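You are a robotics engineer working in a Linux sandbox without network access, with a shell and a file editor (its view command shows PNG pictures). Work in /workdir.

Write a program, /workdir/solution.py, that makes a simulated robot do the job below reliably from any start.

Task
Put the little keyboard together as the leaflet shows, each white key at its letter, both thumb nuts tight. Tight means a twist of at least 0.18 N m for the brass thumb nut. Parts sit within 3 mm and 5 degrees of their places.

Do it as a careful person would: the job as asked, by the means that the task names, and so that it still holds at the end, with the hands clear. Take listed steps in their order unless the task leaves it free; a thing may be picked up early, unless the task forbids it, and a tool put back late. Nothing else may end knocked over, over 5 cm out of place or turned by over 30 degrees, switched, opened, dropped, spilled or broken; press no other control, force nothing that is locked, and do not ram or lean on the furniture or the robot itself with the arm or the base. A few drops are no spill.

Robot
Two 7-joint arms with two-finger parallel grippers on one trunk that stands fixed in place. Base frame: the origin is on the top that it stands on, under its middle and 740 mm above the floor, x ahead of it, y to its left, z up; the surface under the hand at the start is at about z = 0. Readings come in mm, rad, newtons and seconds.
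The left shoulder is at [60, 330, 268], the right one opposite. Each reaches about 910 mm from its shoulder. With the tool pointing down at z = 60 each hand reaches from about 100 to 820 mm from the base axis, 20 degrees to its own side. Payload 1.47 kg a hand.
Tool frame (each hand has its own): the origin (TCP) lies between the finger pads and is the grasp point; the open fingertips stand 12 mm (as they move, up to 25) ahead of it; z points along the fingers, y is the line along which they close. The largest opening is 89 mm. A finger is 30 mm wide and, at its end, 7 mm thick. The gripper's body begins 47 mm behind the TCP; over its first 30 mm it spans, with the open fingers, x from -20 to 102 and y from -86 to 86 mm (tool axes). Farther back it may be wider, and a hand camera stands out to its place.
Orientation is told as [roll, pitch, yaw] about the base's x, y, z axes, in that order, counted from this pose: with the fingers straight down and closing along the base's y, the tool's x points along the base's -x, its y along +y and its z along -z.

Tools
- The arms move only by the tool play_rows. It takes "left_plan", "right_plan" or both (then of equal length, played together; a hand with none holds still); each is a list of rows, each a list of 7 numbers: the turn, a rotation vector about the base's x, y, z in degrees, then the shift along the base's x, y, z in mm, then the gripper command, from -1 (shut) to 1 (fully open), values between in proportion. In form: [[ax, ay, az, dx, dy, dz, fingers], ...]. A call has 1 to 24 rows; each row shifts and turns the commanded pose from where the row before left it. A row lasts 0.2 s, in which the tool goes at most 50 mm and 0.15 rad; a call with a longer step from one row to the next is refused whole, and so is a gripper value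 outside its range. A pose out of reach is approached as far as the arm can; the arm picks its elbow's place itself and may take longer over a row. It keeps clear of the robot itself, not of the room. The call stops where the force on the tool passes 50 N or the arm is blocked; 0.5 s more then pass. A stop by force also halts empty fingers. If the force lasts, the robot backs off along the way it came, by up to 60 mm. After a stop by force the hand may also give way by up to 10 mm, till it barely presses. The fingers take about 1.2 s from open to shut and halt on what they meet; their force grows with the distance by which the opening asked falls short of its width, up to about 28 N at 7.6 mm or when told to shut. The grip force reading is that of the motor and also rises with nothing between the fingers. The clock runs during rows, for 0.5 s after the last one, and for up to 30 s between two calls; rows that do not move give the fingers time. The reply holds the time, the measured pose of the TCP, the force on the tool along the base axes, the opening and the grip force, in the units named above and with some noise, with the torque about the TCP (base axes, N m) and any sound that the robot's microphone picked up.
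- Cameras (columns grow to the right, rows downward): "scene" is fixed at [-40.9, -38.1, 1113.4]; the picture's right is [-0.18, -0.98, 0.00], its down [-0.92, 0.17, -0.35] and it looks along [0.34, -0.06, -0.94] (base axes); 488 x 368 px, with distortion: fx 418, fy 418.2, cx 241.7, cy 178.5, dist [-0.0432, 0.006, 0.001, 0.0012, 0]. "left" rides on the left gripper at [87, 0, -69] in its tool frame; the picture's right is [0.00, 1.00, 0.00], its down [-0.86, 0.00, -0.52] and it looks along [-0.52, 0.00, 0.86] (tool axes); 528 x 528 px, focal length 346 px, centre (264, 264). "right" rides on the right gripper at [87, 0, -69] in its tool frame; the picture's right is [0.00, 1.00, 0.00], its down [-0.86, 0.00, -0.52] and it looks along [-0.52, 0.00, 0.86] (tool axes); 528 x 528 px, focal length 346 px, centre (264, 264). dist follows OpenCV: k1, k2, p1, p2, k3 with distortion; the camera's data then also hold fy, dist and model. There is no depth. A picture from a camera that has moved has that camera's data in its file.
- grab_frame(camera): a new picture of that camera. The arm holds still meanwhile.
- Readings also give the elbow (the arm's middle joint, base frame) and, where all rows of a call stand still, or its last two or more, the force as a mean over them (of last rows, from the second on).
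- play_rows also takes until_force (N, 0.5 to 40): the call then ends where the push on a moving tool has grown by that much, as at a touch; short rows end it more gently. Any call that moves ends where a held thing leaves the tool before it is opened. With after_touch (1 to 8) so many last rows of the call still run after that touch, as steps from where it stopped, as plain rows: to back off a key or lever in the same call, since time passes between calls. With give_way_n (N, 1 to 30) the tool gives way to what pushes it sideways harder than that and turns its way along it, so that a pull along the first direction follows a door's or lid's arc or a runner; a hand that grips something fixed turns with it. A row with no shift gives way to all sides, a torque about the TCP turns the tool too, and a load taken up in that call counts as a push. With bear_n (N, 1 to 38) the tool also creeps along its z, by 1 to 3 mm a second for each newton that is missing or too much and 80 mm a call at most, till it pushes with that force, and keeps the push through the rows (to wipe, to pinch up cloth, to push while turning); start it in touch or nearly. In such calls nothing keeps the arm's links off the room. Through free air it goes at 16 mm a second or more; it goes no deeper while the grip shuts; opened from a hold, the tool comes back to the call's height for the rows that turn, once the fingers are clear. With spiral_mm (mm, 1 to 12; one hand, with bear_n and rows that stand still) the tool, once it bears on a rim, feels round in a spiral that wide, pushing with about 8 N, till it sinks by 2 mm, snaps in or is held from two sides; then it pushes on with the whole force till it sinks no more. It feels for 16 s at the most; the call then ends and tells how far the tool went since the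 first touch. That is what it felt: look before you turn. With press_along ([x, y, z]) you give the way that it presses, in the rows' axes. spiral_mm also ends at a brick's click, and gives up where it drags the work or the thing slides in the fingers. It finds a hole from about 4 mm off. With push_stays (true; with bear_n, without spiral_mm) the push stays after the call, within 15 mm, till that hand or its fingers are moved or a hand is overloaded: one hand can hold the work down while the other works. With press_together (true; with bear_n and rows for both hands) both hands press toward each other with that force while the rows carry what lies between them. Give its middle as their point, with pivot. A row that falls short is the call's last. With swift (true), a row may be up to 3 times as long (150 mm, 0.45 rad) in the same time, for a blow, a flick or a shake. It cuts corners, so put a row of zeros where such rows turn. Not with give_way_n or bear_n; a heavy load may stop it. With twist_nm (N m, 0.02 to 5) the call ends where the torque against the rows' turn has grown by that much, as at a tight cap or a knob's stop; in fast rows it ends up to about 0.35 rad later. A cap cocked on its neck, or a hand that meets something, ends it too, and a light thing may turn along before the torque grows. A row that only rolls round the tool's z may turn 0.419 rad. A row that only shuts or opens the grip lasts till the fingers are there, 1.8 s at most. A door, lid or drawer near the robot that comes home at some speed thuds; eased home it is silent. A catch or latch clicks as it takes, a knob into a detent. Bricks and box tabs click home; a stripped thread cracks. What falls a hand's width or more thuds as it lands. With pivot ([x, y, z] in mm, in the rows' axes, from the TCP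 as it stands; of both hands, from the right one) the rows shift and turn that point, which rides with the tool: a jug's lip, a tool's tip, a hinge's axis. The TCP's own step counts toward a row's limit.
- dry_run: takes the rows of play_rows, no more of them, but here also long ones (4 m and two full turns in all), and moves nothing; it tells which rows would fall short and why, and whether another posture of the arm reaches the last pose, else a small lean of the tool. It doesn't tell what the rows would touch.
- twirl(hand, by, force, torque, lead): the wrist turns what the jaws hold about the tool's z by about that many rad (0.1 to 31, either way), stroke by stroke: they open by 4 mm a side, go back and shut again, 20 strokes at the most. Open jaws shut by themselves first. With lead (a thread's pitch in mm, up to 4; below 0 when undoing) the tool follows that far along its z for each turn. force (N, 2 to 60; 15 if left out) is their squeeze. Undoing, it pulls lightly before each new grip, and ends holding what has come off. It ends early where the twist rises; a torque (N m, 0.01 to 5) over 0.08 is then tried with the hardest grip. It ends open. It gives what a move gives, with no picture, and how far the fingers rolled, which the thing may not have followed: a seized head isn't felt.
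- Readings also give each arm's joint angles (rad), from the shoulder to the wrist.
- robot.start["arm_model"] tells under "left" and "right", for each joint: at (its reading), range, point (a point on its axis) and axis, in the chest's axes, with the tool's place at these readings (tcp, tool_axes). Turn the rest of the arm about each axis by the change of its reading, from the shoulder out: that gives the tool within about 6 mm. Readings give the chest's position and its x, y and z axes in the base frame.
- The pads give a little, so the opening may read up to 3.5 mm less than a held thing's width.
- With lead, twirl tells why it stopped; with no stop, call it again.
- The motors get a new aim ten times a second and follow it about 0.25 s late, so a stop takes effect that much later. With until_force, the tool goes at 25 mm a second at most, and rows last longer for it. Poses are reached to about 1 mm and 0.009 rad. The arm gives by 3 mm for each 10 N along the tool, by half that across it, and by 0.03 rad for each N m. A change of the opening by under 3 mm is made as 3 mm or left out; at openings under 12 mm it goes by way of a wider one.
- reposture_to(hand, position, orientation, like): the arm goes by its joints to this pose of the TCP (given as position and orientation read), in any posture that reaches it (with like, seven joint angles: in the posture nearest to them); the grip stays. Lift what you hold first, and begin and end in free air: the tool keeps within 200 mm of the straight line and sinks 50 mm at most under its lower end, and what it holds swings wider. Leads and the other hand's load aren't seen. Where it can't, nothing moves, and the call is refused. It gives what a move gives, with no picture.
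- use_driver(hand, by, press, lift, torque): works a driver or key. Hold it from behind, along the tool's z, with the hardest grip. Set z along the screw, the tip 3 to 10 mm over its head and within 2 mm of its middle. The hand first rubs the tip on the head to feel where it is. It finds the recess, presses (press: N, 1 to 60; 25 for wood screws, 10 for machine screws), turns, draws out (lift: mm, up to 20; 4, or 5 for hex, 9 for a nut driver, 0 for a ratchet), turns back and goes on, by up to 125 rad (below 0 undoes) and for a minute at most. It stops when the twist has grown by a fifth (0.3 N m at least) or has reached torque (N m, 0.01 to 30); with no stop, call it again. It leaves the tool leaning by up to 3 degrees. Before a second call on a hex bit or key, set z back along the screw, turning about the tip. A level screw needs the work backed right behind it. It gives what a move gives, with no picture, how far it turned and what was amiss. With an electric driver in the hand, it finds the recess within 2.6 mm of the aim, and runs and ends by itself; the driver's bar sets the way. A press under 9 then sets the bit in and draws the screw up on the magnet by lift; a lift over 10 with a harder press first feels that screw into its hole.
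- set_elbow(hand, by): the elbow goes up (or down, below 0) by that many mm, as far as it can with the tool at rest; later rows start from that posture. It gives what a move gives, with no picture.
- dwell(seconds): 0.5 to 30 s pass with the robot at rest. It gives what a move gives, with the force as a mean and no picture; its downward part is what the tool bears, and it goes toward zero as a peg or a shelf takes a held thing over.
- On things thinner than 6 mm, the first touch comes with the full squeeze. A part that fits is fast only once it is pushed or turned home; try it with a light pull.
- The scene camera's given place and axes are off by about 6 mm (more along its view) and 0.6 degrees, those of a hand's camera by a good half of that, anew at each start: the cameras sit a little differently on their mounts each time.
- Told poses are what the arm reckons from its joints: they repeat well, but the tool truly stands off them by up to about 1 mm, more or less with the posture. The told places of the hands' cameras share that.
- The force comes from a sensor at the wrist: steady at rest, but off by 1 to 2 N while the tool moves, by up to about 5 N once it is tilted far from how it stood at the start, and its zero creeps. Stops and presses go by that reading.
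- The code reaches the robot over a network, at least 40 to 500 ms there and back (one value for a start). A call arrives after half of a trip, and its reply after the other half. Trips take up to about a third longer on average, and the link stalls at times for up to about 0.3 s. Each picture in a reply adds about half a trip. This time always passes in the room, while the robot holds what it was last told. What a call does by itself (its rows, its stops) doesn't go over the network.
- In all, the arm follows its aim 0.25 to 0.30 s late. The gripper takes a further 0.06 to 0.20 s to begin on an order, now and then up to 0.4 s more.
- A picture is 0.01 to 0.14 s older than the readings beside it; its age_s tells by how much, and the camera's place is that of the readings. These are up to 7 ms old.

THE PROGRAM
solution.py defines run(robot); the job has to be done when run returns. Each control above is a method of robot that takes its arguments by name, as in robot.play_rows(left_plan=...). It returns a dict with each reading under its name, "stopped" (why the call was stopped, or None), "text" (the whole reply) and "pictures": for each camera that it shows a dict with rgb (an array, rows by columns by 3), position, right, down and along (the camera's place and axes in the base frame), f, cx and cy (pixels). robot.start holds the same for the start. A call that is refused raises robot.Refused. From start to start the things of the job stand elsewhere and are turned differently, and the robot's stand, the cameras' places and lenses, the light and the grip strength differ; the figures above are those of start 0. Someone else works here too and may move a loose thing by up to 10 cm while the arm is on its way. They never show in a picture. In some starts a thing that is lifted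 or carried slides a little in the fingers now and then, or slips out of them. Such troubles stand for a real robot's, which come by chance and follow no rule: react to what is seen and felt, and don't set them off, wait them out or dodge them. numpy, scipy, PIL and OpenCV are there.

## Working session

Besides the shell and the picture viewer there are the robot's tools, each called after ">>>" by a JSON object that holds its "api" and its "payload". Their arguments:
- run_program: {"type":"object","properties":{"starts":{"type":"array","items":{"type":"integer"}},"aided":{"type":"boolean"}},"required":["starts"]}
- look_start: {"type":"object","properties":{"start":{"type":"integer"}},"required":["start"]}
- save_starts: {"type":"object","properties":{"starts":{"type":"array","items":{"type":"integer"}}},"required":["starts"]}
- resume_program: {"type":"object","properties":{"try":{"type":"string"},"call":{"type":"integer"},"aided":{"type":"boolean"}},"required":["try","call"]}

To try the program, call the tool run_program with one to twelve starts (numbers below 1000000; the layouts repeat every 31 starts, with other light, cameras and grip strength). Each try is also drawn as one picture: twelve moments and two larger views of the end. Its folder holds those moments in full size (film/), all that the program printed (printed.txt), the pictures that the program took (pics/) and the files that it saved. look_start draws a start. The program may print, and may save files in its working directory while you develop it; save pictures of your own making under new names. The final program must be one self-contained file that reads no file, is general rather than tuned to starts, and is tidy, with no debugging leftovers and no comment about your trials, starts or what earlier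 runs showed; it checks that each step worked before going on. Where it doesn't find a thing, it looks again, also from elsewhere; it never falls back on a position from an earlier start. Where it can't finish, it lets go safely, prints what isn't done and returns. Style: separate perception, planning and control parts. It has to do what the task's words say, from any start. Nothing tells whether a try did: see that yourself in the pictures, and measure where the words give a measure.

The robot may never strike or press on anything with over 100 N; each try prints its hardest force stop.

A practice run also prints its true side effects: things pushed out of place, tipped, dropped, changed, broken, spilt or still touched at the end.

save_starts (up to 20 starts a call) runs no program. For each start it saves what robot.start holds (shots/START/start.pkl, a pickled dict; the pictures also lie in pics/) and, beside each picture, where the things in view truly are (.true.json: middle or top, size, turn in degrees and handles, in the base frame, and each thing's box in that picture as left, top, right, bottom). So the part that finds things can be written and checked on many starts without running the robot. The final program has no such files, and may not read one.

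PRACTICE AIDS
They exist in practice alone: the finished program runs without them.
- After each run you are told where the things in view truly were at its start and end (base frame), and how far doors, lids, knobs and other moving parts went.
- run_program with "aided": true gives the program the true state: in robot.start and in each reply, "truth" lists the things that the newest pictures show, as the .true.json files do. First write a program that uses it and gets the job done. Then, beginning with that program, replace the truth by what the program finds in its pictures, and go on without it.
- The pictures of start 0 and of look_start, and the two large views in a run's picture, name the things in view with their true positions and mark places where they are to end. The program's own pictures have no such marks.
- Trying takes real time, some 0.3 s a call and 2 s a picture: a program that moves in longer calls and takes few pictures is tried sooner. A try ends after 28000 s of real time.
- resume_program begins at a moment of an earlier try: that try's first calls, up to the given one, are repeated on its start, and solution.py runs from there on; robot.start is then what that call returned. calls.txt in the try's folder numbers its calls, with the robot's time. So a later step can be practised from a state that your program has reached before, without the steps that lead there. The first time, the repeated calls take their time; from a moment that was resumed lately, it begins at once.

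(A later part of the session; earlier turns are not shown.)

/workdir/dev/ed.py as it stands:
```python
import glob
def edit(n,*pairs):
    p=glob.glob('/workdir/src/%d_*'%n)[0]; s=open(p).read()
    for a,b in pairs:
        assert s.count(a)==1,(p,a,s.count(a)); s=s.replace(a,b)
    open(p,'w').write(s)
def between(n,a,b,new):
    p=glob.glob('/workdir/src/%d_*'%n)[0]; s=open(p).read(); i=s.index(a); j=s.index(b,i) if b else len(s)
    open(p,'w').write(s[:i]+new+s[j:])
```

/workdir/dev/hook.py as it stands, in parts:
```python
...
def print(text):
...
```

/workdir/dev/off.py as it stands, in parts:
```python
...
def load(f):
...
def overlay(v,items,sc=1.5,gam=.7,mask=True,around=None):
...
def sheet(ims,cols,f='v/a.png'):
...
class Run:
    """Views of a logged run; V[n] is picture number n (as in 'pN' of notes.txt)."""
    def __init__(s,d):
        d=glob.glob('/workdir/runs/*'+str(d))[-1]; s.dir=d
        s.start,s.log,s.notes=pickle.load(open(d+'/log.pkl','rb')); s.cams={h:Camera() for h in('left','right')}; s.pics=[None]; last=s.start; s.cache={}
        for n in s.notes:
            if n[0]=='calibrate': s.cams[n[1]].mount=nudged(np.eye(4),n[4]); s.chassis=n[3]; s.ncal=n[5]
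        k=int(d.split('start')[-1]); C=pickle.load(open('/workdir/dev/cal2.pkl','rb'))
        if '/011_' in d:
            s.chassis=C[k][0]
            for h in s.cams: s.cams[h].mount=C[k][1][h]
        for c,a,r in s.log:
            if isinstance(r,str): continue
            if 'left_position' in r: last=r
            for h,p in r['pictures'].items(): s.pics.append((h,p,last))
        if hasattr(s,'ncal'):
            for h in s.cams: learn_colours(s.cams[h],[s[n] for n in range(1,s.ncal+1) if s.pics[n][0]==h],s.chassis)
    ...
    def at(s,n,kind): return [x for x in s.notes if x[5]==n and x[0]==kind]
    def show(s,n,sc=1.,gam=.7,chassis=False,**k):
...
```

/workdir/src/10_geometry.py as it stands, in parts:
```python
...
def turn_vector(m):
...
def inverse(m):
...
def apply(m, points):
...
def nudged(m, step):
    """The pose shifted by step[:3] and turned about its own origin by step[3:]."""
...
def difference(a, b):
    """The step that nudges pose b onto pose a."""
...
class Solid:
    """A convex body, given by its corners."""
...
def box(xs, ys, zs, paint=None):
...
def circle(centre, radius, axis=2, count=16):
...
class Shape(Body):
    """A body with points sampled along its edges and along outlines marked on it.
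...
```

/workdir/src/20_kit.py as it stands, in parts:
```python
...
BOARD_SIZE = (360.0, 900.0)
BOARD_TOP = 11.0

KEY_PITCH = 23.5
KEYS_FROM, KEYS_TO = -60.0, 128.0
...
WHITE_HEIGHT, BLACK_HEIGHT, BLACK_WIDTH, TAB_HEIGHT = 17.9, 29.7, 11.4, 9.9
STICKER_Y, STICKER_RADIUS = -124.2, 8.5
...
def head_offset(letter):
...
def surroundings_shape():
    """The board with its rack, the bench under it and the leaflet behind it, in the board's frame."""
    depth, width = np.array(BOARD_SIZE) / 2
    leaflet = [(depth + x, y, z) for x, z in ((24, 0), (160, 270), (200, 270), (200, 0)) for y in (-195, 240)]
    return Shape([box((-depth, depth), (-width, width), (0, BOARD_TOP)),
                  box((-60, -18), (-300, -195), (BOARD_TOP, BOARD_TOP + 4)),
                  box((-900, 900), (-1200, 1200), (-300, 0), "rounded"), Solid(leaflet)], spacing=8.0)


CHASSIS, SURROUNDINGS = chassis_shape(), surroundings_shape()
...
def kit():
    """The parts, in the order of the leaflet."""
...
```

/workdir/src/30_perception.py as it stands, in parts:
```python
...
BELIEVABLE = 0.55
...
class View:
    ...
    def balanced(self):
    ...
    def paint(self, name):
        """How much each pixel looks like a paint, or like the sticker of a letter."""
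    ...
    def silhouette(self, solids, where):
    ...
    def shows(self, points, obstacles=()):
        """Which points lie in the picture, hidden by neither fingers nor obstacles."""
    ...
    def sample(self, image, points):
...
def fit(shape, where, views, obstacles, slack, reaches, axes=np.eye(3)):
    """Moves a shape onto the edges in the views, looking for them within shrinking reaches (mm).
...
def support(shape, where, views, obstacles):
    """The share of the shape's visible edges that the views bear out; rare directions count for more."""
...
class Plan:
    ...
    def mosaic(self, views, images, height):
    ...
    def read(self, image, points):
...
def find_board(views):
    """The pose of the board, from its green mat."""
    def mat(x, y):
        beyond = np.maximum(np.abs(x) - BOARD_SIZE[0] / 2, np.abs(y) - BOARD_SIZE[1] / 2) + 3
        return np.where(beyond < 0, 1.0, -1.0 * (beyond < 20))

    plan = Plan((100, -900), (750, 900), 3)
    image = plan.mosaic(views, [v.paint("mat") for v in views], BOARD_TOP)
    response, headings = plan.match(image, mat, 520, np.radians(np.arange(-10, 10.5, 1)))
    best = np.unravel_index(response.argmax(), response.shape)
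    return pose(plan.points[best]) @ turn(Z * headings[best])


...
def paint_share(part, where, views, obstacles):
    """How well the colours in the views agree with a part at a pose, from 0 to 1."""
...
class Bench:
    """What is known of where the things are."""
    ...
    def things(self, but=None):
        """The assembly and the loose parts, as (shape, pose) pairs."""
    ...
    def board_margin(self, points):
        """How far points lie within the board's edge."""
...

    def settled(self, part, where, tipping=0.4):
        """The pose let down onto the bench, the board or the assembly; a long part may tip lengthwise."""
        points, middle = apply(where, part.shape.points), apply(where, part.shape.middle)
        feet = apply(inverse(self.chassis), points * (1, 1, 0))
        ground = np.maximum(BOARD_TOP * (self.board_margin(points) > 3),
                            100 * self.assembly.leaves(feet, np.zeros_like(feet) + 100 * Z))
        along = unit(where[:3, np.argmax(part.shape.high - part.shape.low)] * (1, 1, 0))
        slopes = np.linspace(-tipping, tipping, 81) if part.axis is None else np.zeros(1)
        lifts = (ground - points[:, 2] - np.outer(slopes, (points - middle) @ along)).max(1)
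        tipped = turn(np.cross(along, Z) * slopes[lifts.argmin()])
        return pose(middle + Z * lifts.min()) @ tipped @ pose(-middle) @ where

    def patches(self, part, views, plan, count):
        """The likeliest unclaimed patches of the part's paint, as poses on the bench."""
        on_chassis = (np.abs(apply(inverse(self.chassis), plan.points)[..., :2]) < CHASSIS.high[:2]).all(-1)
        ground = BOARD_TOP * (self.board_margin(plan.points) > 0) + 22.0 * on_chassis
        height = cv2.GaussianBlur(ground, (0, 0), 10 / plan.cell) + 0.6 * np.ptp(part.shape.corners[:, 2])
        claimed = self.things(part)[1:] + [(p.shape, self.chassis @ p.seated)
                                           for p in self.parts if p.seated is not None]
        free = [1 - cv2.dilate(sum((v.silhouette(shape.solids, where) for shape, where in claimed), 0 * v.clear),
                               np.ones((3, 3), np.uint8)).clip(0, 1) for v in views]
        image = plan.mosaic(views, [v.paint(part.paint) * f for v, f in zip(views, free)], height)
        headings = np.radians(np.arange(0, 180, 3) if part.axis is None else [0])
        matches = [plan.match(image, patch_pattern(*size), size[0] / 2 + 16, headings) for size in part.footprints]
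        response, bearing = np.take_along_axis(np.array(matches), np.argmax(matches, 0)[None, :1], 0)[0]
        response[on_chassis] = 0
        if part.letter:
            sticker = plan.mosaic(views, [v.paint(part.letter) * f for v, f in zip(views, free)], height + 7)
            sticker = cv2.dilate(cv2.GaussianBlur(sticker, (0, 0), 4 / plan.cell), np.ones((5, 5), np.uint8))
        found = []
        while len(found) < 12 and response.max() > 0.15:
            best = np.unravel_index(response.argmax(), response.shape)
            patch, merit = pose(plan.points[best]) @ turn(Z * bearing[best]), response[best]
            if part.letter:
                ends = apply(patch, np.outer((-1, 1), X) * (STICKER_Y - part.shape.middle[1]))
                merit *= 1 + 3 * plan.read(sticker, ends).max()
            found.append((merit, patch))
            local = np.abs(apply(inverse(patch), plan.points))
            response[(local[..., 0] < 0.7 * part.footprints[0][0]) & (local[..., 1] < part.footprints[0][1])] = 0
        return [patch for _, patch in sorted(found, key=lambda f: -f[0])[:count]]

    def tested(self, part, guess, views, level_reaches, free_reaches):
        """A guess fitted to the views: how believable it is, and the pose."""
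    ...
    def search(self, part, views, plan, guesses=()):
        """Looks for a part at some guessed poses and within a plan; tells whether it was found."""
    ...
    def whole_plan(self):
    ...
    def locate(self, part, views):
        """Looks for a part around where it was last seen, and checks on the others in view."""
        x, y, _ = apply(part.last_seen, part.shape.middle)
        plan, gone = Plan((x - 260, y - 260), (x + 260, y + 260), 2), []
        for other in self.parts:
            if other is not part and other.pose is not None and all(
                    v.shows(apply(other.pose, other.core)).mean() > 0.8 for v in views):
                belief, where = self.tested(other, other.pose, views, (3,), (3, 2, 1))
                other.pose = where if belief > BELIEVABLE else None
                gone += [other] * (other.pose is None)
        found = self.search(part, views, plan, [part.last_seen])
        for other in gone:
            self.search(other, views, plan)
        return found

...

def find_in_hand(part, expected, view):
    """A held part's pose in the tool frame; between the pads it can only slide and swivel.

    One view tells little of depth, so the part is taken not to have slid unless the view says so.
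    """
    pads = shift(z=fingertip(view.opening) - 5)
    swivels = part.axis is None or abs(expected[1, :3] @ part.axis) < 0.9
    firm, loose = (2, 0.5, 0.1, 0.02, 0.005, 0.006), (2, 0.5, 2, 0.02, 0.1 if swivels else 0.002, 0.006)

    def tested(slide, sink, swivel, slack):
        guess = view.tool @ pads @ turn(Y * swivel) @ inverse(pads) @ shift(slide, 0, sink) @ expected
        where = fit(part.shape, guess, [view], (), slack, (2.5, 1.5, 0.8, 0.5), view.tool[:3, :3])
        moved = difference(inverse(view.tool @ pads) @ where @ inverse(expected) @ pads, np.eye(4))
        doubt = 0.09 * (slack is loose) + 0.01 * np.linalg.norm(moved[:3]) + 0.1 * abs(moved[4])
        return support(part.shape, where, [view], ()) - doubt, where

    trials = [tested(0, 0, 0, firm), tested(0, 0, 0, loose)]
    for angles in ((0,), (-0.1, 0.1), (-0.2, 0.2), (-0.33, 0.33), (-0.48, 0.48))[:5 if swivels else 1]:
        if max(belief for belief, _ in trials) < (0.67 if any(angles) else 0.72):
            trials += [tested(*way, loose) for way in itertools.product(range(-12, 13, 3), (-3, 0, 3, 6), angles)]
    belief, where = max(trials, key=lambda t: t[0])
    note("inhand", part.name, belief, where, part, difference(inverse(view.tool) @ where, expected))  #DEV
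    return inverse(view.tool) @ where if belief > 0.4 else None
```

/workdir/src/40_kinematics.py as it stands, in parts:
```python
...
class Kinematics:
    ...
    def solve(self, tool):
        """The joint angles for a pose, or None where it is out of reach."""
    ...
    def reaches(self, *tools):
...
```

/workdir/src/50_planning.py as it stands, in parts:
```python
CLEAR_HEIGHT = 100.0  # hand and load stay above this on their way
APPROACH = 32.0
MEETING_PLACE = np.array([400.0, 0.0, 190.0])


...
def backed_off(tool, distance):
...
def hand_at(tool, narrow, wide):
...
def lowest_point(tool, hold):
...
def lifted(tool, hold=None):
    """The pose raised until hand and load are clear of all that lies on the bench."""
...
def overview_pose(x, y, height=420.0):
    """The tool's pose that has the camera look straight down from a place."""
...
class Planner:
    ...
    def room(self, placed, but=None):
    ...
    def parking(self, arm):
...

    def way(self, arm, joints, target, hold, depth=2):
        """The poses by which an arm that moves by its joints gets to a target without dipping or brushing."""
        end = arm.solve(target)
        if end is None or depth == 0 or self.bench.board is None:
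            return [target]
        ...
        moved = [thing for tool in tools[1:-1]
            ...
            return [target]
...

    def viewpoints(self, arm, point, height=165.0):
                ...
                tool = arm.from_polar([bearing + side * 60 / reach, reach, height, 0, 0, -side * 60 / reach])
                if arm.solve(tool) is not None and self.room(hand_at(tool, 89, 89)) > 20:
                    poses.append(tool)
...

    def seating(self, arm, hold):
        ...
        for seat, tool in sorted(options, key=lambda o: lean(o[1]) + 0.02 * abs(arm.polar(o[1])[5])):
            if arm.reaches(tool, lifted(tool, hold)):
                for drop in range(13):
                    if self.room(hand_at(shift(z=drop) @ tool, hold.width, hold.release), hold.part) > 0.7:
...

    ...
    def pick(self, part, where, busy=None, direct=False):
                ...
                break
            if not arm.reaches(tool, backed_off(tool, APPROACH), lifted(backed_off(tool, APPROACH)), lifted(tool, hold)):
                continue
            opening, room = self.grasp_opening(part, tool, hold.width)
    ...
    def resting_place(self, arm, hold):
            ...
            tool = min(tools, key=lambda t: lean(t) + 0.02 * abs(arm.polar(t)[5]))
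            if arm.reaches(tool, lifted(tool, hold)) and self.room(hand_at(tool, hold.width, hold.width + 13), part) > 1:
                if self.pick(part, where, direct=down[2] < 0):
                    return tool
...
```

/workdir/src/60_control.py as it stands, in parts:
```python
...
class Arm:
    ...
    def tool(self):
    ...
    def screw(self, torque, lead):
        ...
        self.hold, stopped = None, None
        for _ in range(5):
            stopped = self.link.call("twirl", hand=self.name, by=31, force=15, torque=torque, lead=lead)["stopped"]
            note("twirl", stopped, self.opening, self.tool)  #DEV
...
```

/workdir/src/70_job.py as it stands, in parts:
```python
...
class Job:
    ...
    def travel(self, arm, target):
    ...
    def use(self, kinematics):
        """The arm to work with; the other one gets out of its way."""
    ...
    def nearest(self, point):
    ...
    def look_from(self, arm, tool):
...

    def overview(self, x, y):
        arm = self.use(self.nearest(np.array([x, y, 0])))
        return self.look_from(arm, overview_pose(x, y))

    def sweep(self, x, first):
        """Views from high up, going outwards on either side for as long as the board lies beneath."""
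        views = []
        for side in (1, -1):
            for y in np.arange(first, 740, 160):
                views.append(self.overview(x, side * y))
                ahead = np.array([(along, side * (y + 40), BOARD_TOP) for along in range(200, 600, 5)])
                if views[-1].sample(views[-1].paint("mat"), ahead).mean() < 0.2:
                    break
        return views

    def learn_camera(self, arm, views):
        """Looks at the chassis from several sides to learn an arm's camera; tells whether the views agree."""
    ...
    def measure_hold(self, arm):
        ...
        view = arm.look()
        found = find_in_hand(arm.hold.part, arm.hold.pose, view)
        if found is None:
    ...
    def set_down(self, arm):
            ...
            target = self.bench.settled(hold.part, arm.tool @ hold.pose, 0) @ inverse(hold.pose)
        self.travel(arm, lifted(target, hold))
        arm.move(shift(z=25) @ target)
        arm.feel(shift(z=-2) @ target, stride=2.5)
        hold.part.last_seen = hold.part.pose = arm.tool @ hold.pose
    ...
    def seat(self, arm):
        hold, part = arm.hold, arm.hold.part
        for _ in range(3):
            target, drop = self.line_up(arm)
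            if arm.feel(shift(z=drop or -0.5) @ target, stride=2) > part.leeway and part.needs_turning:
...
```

```bash
cd /workdir && cat > dev/t13.py <<'E'
exec(open('dev/off.py').read())
import collections; H=collections.defaultdict(list); S=collections.defaultdict(list)
for d in sorted(glob.glob('runs/%s*'%sys.argv[1])):
    st,log,N=pickle.load(open(d+'/log.pkl','rb'))
    for i,x in enumerate(N):
        if x[0]=='chassis': C=x[3]
        if x[0]=='spiral': print([l for l in log[x[6]-1][2]['text'].split('\n') if not l.startswith(('left_','right_','chest','t:'))])
        if x[0]=='sits': S[x[1][:11] if 'white' in x[1] else x[1][:9]].append(x[4])
        if x[0]=='down':
            p=PART[x[1]]; W=inverse(C)@N[i+1][3]; r=log[x[6]-1][2]; h='left' if 'left_plan' in log[x[6]-1][1] else 'right'
            F=C[:3,:3].T@r[h+'_contact_force']
            W=min((W@s for s in p.symmetries),key=lambda w:np.linalg.norm(turn_vector(w)))
            P=[(-107,0,0),(107,0,0)] if 'cover' in x[1] else [(0,0,0)]
            e=(apply(W,P)-apply(p.seat,P))
            if x[4][2]>x[2]+(8.5 if 'nut' in x[1] else 3): print(d[-3:],x[1],e.round(1).tolist(),F.round(1))
            else: H[x[1][:11] if 'white' in x[1] else x[1][:9]].append(np.r_[e[-1],F])
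for k in H: print(k,np.mean(H[k],0).round(1),np.std(H[k],0).round(1),'sits',(np.mean(S[k],0)*[1,1,1,1e3,1e3,1e3]).round(1))
E
python3 dev/t13.py 012
```

```text
155 white key E [[-0.6, 0.6, 17.0]] [ 0.  -0.   1.2]
155 white key E [[0.2, -0.2, 17.3]] [ 0.3 -0.1  1.5]
155 black key 5 [[0.7, 0.7, 4.9]] [0.7 0.4 0.2]
155 hinge cover [[-0.7, -1.1, 7.3], [-0.7, 0.4, 5.8]] [ 1.6  0.4 -1.1]
159 black key 5 [[0.2, 0.2, 16.6]] [0.5 0.2 1.2]
160 hinge cover [[0.9, -0.3, 27.9], [0.9, 0.2, 27.2]] [ 1.3 -0.  -0.7]
["right joints allow a turn about the tool's z of: [3.316, -2.967]", 'the right tool went since the first touch: [-2.3, -1.3, -6.2]', 'stops so far: 1, the hardest at 60 N', 'stopped in row 2 (right hand): it sank and bears again, or is held from two sides; the commanded pose is now the measured one']
164 white key E [[-0.5, -0.7, 17.2]] [-0.6 -0.3  0.7]
164 white key E [[-1.0, -0.8, 17.6]] [-0.3  0.3  1.2]
164 black key 4 [[-1.0, -1.5, 16.9]] [0.2 0.5 0. ]
167 white key B [[0.0, -0.3, 16.2]] [-0.4 -0.1 -0.9]
167 hinge cover [[0.4, 0.2, 27.8], [0.4, 0.2, 28.1]] [-0.8 -0.  -0.7]
169 white key D [[0.2, -0.1, 17.4]] [-0.2 -0.1  0.9]
169 modulation wheel [[1.0, -0.1, 5.3]] [ 0.5 -1.2  0.4]
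169 hinge cover [[-0.4, 0.4, 29.8], [-0.4, 1.2, 28.6]] [ 0.2 -0.8 -0.5]
169 hinge cover [[0.4, 1.8, 28.7], [0.4, 1.3, 27.6]] [ 0.3 -1.  -1.1]
169 hinge cover [[-0.8, -0.7, 28.8], [-0.8, 1.0, 28.1]] [ 0.  -1.1 -0.2]
["right joints allow a turn about the tool's z of: [3.665, -3.665]", 'the right tool went since the first touch: [-1.2, -2.4, -5.9]', 'stopped in row 2 (right hand): it sank and bears again, or is held from two sides; the commanded pose is now the measured one']
185 white key A [[-0.3, 0.1, 17.9]] [-0.4 -0.1  1.5]
185 white key A [[-0.8, -0.3, 17.6]] [-0.5 -0.1  1.2]
185 white key C' [[-0.7, 1.6, 20.2]] [-0.4 -0.1  0.7]
white key C [-0.   0.   4.9 -0.1  0.   0.7] [0.5 0.4 4.9 0.4 0.3 1.2] sits [ 0.3  0.2  0.3  0.4 -0.3 -1.3]
white key D [ 0.2 -0.  -0.1 -0.3 -0.2  1.7] [0.4 0.3 0.7 0.5 0.4 1. ] sits [ 0.1  0.2  0.5  1.5 -0.8 -2.3]
white key E [ 0.1 -0.1  0.3 -0.4 -0.2  1.7] [0.5 0.5 1.  0.4 0.5 1. ] sits [-0.1  0.1  0.5  2.5 -1.3  0.6]
white key F [-0.2 -0.  10.  -0.   0.  -0.1] [0.6 0.4 0.7 0.3 0.2 0.3] sits [-0.1  0.   0.2  1.1  1.2 -0.4]
white key G [-0.1  0.1  0.4 -0.2 -0.1  1.1] [0.6 0.5 0.8 0.5 0.3 0.9] sits [-0.2  0.   0.1  0.9 -2.6  1.1]
white key A [-0.   0.1  0.  -0.5 -0.2  1.7] [0.6 0.4 0.5 0.8 0.4 1.6] sits [-0.  -0.   0.3  1.2 -0.4  0.8]
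white key B [ 0.2  0.2  0.6 -0.1 -0.1  1. ] [0.5 0.2 1.  0.3 0.3 1. ] sits [-0.   0.   0.3  1.2 -2.1  0.7]
black key [-0.1  0.2  0.3  0.2 -0.2  0.6] [0.5 0.5 0.9 0.6 0.5 1.1] sits [-0.   0.4  0.   3.2  1.5  0.1]
pitch whe [ 0.  -1.3  0.9 -0.  -0.4  0.7] [0.7 2.6 1.2 0.7 0.8 0.4] sits [ 0.   0.1  0.1 -0.3  1.3  0.3]
modulatio [ 0.4  0.6 -0.1  0.3  0.   0.3] [0.6 2.6 0.4 0.3 0.3 0.8] sits [ 0.2  0.1  0.  -0.6  1.2  0.8]
hinge cov [ 0.1  0.6  0.2 -0.2 -0.3  0.5] [0.3 0.9 0.8 0.5 0.5 1.4] sits [-0.2  0.5  0.1 -2.5 -0.4 -1. ]
thumb nut [0.2 0.2 6.3 0.2 0.3 0.3] [0.4 0.8 0.6 0.5 0.6 0.7] sits [-0.   0.2  0.4 -1.3 -0.2 -0. ]
```

```bash
cd /workdir && cat > dev/t9.py <<'E'
exec(open('dev/off.py').read())
ims=[]
for s,n in ((160,201),(160,208),(164,127),(164,136),(167,127)):
    R=Run(s); x=R.at(n,'inhand')[0]; v=R[n]; p=PART[x[1]]
    exp=nudged(inverse(v.tool)@x[3],-x[4])
    W=fit(p.shape,v.tool@exp,[v],(),(2,.5,.1,.02,.005,.006),(2.5,1.5,.8,.5),v.tool[:3,:3]); print(round(support(p.shape,W,[v],()),2),difference(inverse(v.tool)@W,exp)[:3].round(1))
    ims.append(overlay(v,[(p.shape,W)],2.6,.6,False,around=(apply(W,p.shape.middle),500))[:,130:370])
sheet(ims,5)
E
python3 dev/t9.py
```

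```text
0.61 [ 0.3  0.  -0. ]
0.63 [ 1.8  0.1 -0. ]
0.57 [-1.2  0.  -0. ]
0.61 [ 0.7 -0.   0. ]
0.61 [ 2.1 -0.   0. ]
```

View /workdir/v/a.png

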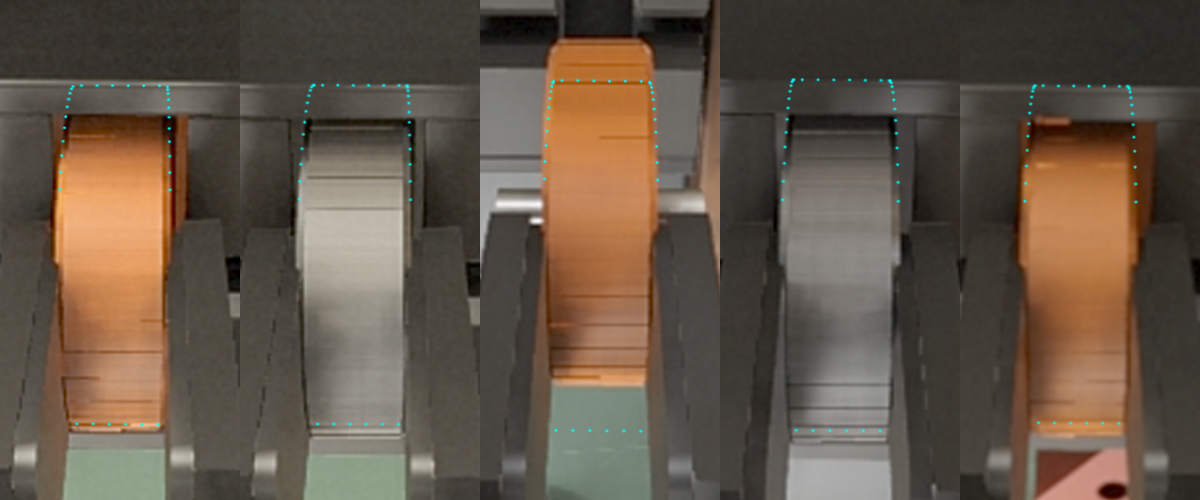

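```bash
cd /workdir && cat > dev/t9.py <<'E'
exec(open('dev/off.py').read())
R=Run(178); b=Bench(); b.chassis=R.chassis; b.board=find_board([R[n] for n in range(1,R.ncal+1) if R[n].eye[2]>380])
for x in R.notes:
    if x[0]=='search' and x[5]==R.ncal: [p for p in b.parts if p.name==x[1]][0].pose=x[3]
for p in b.parts[8:]:
    print(p.name,[round(R[n].shows(apply(p.pose,p.core)).mean(),2) for n in(78,79)],round(b.tested(p,p.pose,[R[78],R[79]],(3,),(3,2,1))[0],2),apply(p.pose,p.shape.middle).round())
sheet([overlay(R[n],[(p.shape,p.pose) for p in b.parts[12:14]],.9) for n in (79,90,109)]+[R.show(117,.9)],4)
E
python3 dev/t9.py
```

```text
black key 1 [np.float64(1.0), np.float64(1.0)] 0.84 [ 478. -477.   25.]
black key 2 [np.float64(1.0), np.float64(1.0)] 0.8 [ 488. -397.   25.]
black key 3 [np.float64(0.19), np.float64(0.2)] 0.82 [ 593. -532.   26.]
black key 4 [np.float64(0.72), np.float64(1.0)] 0.82 [ 493. -365.   25.]
black key 5 [np.float64(1.0), np.float64(0.99)] 0.52 [ 466. -551.   23.]
pitch wheel [np.float64(1.0), np.float64(1.0)] 0.26 [ 233. -437.   35.]
modulation wheel [np.float64(1.0), np.float64(0.37)] 0.51 [ 343. -577.   37.]
hinge cover [np.float64(0.0), np.float64(0.11)] 0.69 [246. -65.  20.]
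thumb nut 1 [np.float64(1.0), np.float64(1.0)] 0.77 [ 345. -479.   20.]
thumb nut 2 [np.float64(1.0), np.float64(1.0)] 0.78 [ 284. -362.   21.]
```

View /workdir/v/a.png

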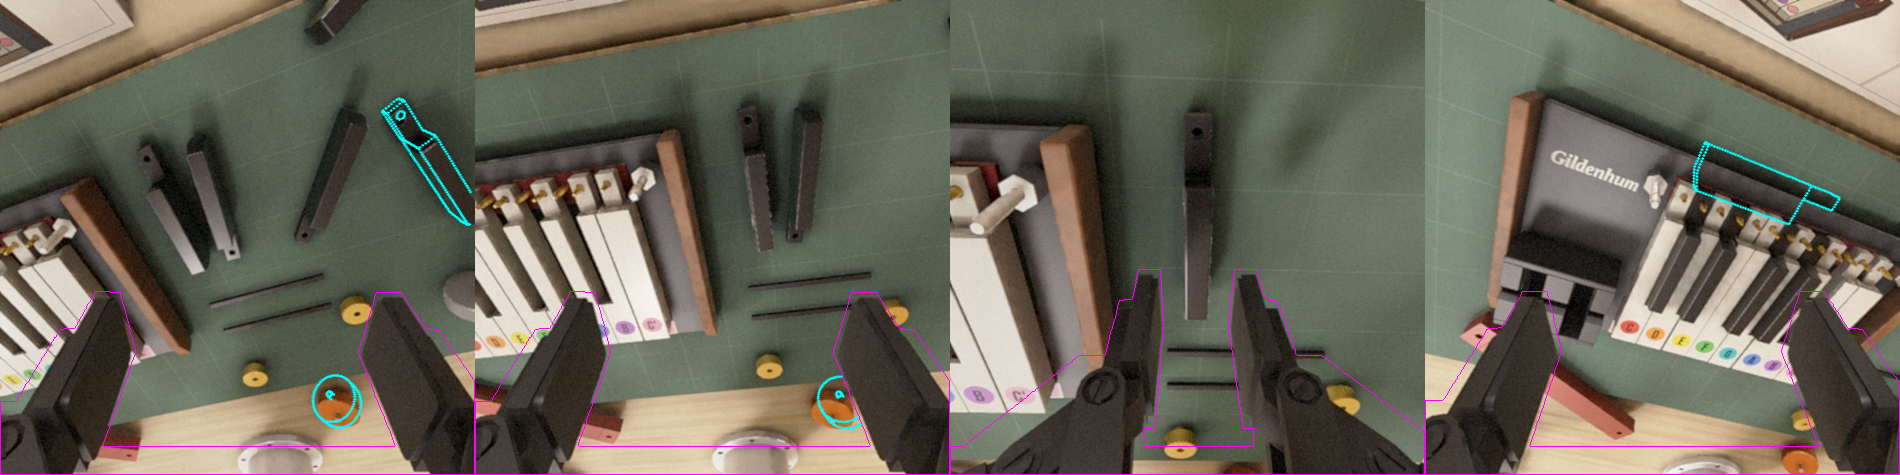

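```bash
cd /workdir && cat > /tmp/e.py <<'E'
import sys; sys.path.insert(0,'/workdir/dev')
from ed import *
edit(20,('''BOARD_TOP = 11.0
''','''BOARD_TOP = 11.0
BENCH_ENDS, BENCH_BACK = 690.0, 410.0  # from the board's middle; beyond them stands other furniture
'''),
('''"""The board with its rack, the bench under it and the leaflet behind it, in the board's frame."""''','''"""The board with its rack, the bench with what borders it, and the leaflet, in the board's frame."""'''),
('''    return Shape([box((-depth, depth), (-width, width), (0, BOARD_TOP)),
                  box((-60, -18), (-300, -195), (BOARD_TOP, BOARD_TOP + 4)),
                  box((-900, 900), (-1200, 1200), (-300, 0), "rounded"), Solid(leaflet)], spacing=8.0)
''','''    borders = [box((-900, 900), (s * BENCH_ENDS, s * 1200), (0, 200), "rounded") for s in (-1, 1)]
    borders.append(box((BENCH_BACK, 900), (-1200, 1200), (0, 900), "rounded"))
    return Shape([box((-depth, depth), (-width, width), (0, BOARD_TOP)),
                  box((-60, -18), (-300, -195), (BOARD_TOP, BOARD_TOP + 4)),
                  box((-900, 900), (-1200, 1200), (-300, 0), "rounded"), Solid(leaflet), *borders], spacing=8.0)
'''))
edit(30,('[v.paint("mat") for v in views], BOARD_TOP)','[v.paint("mat") - 0.2 for v in views], BOARD_TOP)'),
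('''        on_chassis = (np.abs(apply(inverse(self.chassis), plan.points)[..., :2]) < CHASSIS.high[:2]).all(-1)
        ground = BOARD_TOP * (self.board_margin(plan.points) > 0) + 22.0 * on_chassis
''','''        ground = BOARD_TOP * (self.board_margin(plan.points) > 0)
'''),
('''        claimed = self.things(part)[1:] + [(p.shape, self.chassis @ p.seated)
                                           for p in self.parts if p.seated is not None]
        free = [1 - cv2.dilate(sum((v.silhouette(shape.solids, where) for shape, where in claimed), 0 * v.clear),
''','''        free = [1 - cv2.dilate(sum(v.silhouette(shape.solids, where) for shape, where in self.things(part)),
'''),
('''        response[on_chassis] = 0
''','''        response[self.on_chassis(plan.points) | (self.board_margin(plan.points) < -190)] = 0
'''),
('''    def settled(self''','''    def on_chassis(self, points):
        return (np.abs(apply(inverse(self.chassis), points)[..., :2]) < CHASSIS.high[:2]).all(-1)

    def settled(self'''),
('''                other.pose = where if belief > BELIEVABLE else None
''','''                other.pose = where if belief > BELIEVABLE - 0.15 else None
'''),
('def find_in_hand(part, expected, view):','def find_in_hand(part, expected, view, obstacles=()):'),
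('fit(part.shape, guess, [view], (), slack','fit(part.shape, guess, [view], obstacles, slack'),
('support(part.shape, where, [view], ()) - doubt','support(part.shape, where, [view], obstacles) - doubt'))
edit(50,('''    def way(self''','''    def reaches(self, arm, *tools):
        """Whether an arm gets to these poses and stays away from the other one, which is parked."""
        other = self.other(arm)
        taken = np.linspace(other.shoulder[:2], self.parking(other)[:2, 3], 5)
        return all(np.linalg.norm(taken - tool[:2, 3], axis=1).min() > ARMS_APART for tool in tools) and arm.reaches(*tools)

    def way(self'''),
('APPROACH = 32.0\n','APPROACH = 32.0\nARMS_APART = 270.0\n'),
('if arm.solve(tool) is not None and self.room(','if self.reaches(arm, tool) and self.room('),
('''            if arm.reaches(tool, lifted(tool, hold)):
''','''            if self.reaches(arm, tool, lifted(tool, hold)):
'''),
('''            if not arm.reaches(tool, backed_off(tool, APPROACH), lifted(backed_off(tool, APPROACH)), lifted(tool, hold)):
''','''            before = backed_off(tool, APPROACH)
            if not self.reaches(arm, tool, before, lifted(before), lifted(tool, hold)):
'''),
('''            if arm.reaches(tool, lifted(tool, hold)) and self.room(hand_at(tool, hold.width, hold.width + 13), part) > 1:
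''','''            if (self.reaches(arm, tool, lifted(tool, hold))
                    and self.room(hand_at(tool, hold.width, hold.width + 13), part) > 1):
'''))
between(70,'    def overview(self','    def learn_camera','''    def overview(self, x, y):
        """A view straight down from high up, from as near to a place as the board reaches."""
        if self.bench.board is not None:
            y = np.clip(y, *(self.bench.board[1, 3] + np.array([-0.5, 0.5]) * BOARD_SIZE[1]))
        arm = self.use(self.nearest(np.array([x, y, 0])))
        return self.look_from(arm, overview_pose(x, y))

    def sweep(self, x, first):
        """A row of views from high up: first ahead of the robot, then on to the board's ends."""
        views = [self.overview(x, side * y) for side in (1, -1) for y in (first, first + 160)]
        if self.bench.board is None:
            self.bench.board = find_board(views)
        return views + [self.overview(x, side * y) for side in (-1, 1)
                        for y in np.arange(first + 320, side * self.bench.board[1, 3] + 560, 160)]

''')
edit(70,('find_in_hand(arm.hold.part, arm.hold.pose, view)','find_in_hand(arm.hold.part, arm.hold.pose, view, self.bench.things()[:1])'),
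('''            else:
                self.travel(arm, lifted(target, hold))
        return target''','''            elif np.linalg.norm(difference(target, arm.aim)[:2]) > 10 or lowest_point(arm.aim, hold) > CLEAR_HEIGHT - 5:
                self.travel(arm, lifted(target, hold))
        return target'''),
('''        for _ in range(3):
            target, drop''','''        for _ in range(5):
            target, drop'''))
E
python3 /tmp/e.py
cat > dev/t_ph.py <<'E'
exec(open('dev/off.py').read())
for s in sys.argv[1:]:
    R=Run(s); S=[R[n] for n in range(1,R.ncal+1) if R[n].eye[2]>380]
    b=Bench(); b.chassis=R.chassis; b.board=find_board(S); b4=find_board([v for v in S if abs(v.eye[1])<300])
    for p in b.parts: b.search(p,S,b.whole_plan())
    extra=[kit()[i] for i in (0,8,13,14,15,16)]
    for p in extra: b.search(p,S,b.whole_plan())
    close={}
    for x in R.notes:
        if x[0]=='search': last=x
        if x[0]=='grasp' and last[1]==x[1]: close.setdefault(x[1][:5],[]).append(last[2])
    print(s,b.board[:2,3],b4[:2,3],'W %.2f'%min(p.belief for p in b.parts[:8]),' '.join('%.2f'%p.belief for p in b.parts[8:]),'| ph',' '.join('%.2f'%p.belief for p in extra),'| close',' '.join('%s%.2f'%(k[0],min(v)) for k,v in close.items()),flush=True)
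E
(python3 dev/t_ph.py 159 160 167 169 176 > /tmp/a & python3 dev/t_ph.py 178 155 164 165 185 > /tmp/b; wait; cat /tmp/a /tmp/b)
```

```text
159 [412. 150.] [412. 150.] W 0.41 0.89 0.82 0.82 0.85 0.37 0.88 0.84 0.91 0.78 0.78 | ph 0.41 0.37 0.00 0.49 0.27 0.46 | close w0.92 b0.71
160 [ 409. -249.] [ 409. -249.] W 0.84 0.77 0.78 -0.02 -0.02 -0.02 0.53 0.87 0.84 0.85 0.30 | ph 0.26 -0.02 0.53 -0.15 0.31 0.30 | close w0.90 b0.72 p0.91 m0.83 h0.85 t0.78
167 [361. -99.] [361. -99.] W 0.45 0.80 0.78 0.81 0.79 0.77 0.87 0.72 0.91 0.69 0.65 | ph 0.36 0.35 0.00 0.35 0.00 0.38 | close w0.92 b0.74 p0.84 m0.78 h0.92
169 [ 409. -150.] [ 409. -147.] W 0.80 0.95 0.86 0.91 0.89 0.88 0.81 0.88 0.87 0.87 0.88 | ph 0.37 -0.09 0.36 -0.30 0.21 0.39 | close w0.82 b0.83 p0.88 m0.82 h0.96 t0.87
176 [412. 150.] [412. 147.] W 0.92 0.86 0.92 0.92 0.89 0.89 0.89 0.89 0.94 0.89 0.89 | ph 0.41 0.43 0.00 -0.05 0.25 0.28 | close w0.93 b0.84
178 [ 409. -150.] [ 409. -150.] W 0.87 0.77 0.79 0.75 0.78 0.66 0.78 0.73 0.84 0.72 0.71 | ph -0.03 0.38 0.49 -0.08 0.30 0.37 | close w0.88 b0.77
155 [ 409. -150.] [ 409. -150.] W 0.87 0.77 0.82 0.80 0.82 0.84 0.80 0.89 0.73 0.78 0.79 | ph 0.24 -0.37 0.54 -0.08 0.26 0.40 | close w0.91 b0.80 p0.84 m0.80 h0.90 t0.83
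164 [412. -51.] [409. -51.] W 0.92 0.88 0.91 0.86 0.85 0.83 0.83 0.85 0.88 0.79 0.80 | ph 0.46 -0.10 0.41 -0.03 0.22 0.21 | close w0.95 b0.80 p0.88 m0.87 h0.94 t0.82
165 [409. 198.] [409. 198.] W 0.88 0.78 0.79 0.74 0.73 0.73 0.85 0.84 0.84 0.76 0.68 | ph -0.40 -0.21 0.37 0.08 0.13 0.49 | close w0.89 b0.75
185 [ 409. -252.] [ 409. -249.] W 0.53 0.75 0.77 0.72 0.72 0.66 0.85 0.85 0.72 0.70 0.65 | ph 0.45 0.26 0.49 0.49 0.28 0.36 | close w0.89 b0.76 p0.86 m0.73 h0.92 t0.77
```

```bash
cd /workdir && cat > dev/t9.py <<'E'
exec(open('dev/off.py').read())
ims=[]
for s in (159,167,185):
    R=Run(s); S=[R[n] for n in range(1,R.ncal+1) if R[n].eye[2]>380]
    b=Bench(); b.chassis=R.chassis; b.board=find_board(S)
    for p in b.parts[:13]:
        if not b.search(p,S,b.whole_plan()):
            T=[x[3] for x in R.notes if x[0]=='still' and x[1]==p.name][0]; c=apply(T,p.shape.middle)
            V=sorted([v for v in S if v.shows(circle(c,20)).mean()>.7],key=lambda v:np.linalg.norm(v.eye-c))[:3]
            print(s,p.name,round(p.belief,2),apply(p.last_seen,p.shape.middle).round(),'true',c.round(),[q[:2,3] for q in b.patches(p,S,b.whole_plan(),3)],'at truth',round(b.tested(p,T,V,(),(2,1))[0],2),round(paint_share(p,T,V,()),2))
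            ims.append(overlay(V[0],[(p.shape,p.last_seen)],2.2,.8,False,around=(c,420)))
sheet(ims,len(ims))
E
python3 dev/t9.py
```

```text
159 white key C' 0.41 [318. 522.  27.] true [494. 604.  21.] [array([308., 524.]), array([ 104., -314.]), array([104., 342.])] at truth 0.39 0.76
159 black key 5 0.37 [ 355. -104.   23.] true [ 622. -152.    8.] [array([660., 116.]), array([658., 352.]), array([ 354., -108.])] at truth 0.65 0.51
167 white key C' 0.45 [566.  17.  16.] true [458. 326.  20.] [array([566.,  23.]), array([ 104., -311.]), array([670.,  21.])] at truth 0.37 0.88
185 white key B 0.53 [497. 147.  25.] true [299. 122.  22.] [array([500., 146.]), array([318., 116.]), array([102., 326.])] at truth 0.84 0.93
```

View /workdir/v/a.png

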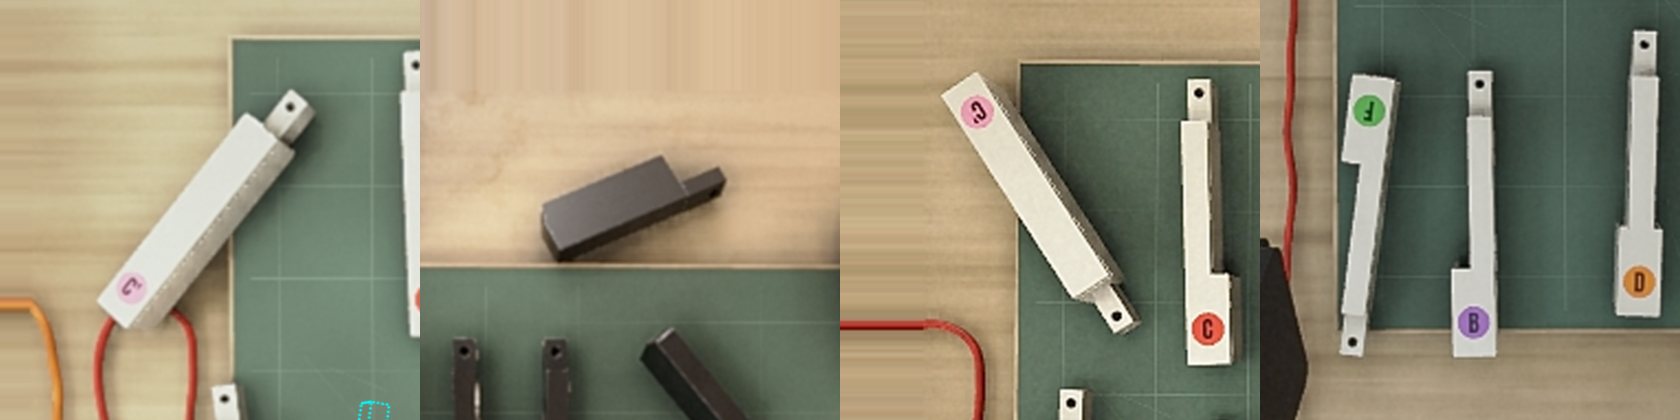

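```bash
cd /workdir && cat > dev/t9.py <<'E'
exec(open('dev/off.py').read())
ims=[]
for s in (159,167,185):
    R=Run(s); S=[R[n] for n in range(1,R.ncal+1) if R[n].eye[2]>380]
    b=Bench(); b.chassis=R.chassis; b.board=find_board(S); c=R.cams['left']; print(s,c.gains.round(2),c.letter_hues.round(),c.letter_saturations.round(2),[round(v.eye[1]) for v in S])
    for p in b.parts[:8]:
        b.search(p,S,b.whole_plan()); T=[x[3] for x in R.notes if x[0]=='still' and x[1]==p.name][0]; c=apply(T,p.shape.middle)
        ring=apply(T,circle(np.array([head_offset(p.letter),STICKER_Y,WHITE_HEIGHT]),6.5))
        if p.pose is None or np.linalg.norm(apply(p.pose,p.shape.middle)-c)>5:
            print('  ',p.name,round(p.belief,2),apply(p.last_seen,p.shape.middle).round(),c.round(),[(round(float(v.sample(v.paint(p.letter),ring).mean()),2),np.median(cv2.cvtColor(v.sample(v.balanced(),ring)[None],cv2.COLOR_RGB2HSV)[0],0).round(2).tolist()) for v in S if v.shows(ring).all()])
    pl=b.whole_plan()
    for k in ('white',)+(('black',) if s==159 else ()): ims.append((255*pl.mosaic(S,[v.paint(k) for v in S],22)).astype(np.uint8))
sheet(ims,4)
E
python3 dev/t9.py
```

```text
159 [1.03 1.   1.03] [  7.  32.  53. 108. 182. 220. 289. 332.] [0.75 0.78 0.74 0.54 0.62 0.53 0.4  0.27] [80, 241, 400, -81, -242, -402]
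   white key F 0.65 [497. 610.  19.] [328. 583.  20.] []
   white key B 0.76 [327. 594.  20.] [294. 527.  20.] [(0.94, [287.7900085449219, 0.30000001192092896, 215.08999633789062])]
   white key C' 0.41 [318. 522.  27.] [494. 604.  21.] [(0.76, [330.8999938964844, 0.1899999976158142, 225.47000122070312])]
167 [0.98 1.   1.11] [  5.  31.  53. 112. 187. 222. 281. 335.] [0.69 0.76 0.74 0.53 0.69 0.61 0.48 0.39] [82, -79, -239, -400, -560]
   white key F 0.82 [290. 314.  24.] [288. 310.  20.] []
   white key B 0.74 [459. 329.  20.] [271. 239.  20.] []
   white key C' 0.45 [566.  17.  16.] [458. 326.  20.] [(0.82, [335.0799865722656, 0.3100000023841858, 214.88999938964844])]
185 [0.98 1.   1.07] [  5.  30.  50. 114. 186. 222. 280. 337.] [0.78 0.83 0.81 0.61 0.78 0.68 0.52 0.4 ] [87, 248, -77, -237, -398, -557, -716]
   white key B 0.53 [497. 147.  25.] [299. 122.  22.] [(0.71, [268.9700012207031, 0.4000000059604645, 175.2899932861328]), (0.77, [269.94000244140625, 0.4099999964237213, 190.74000549316406])]
```

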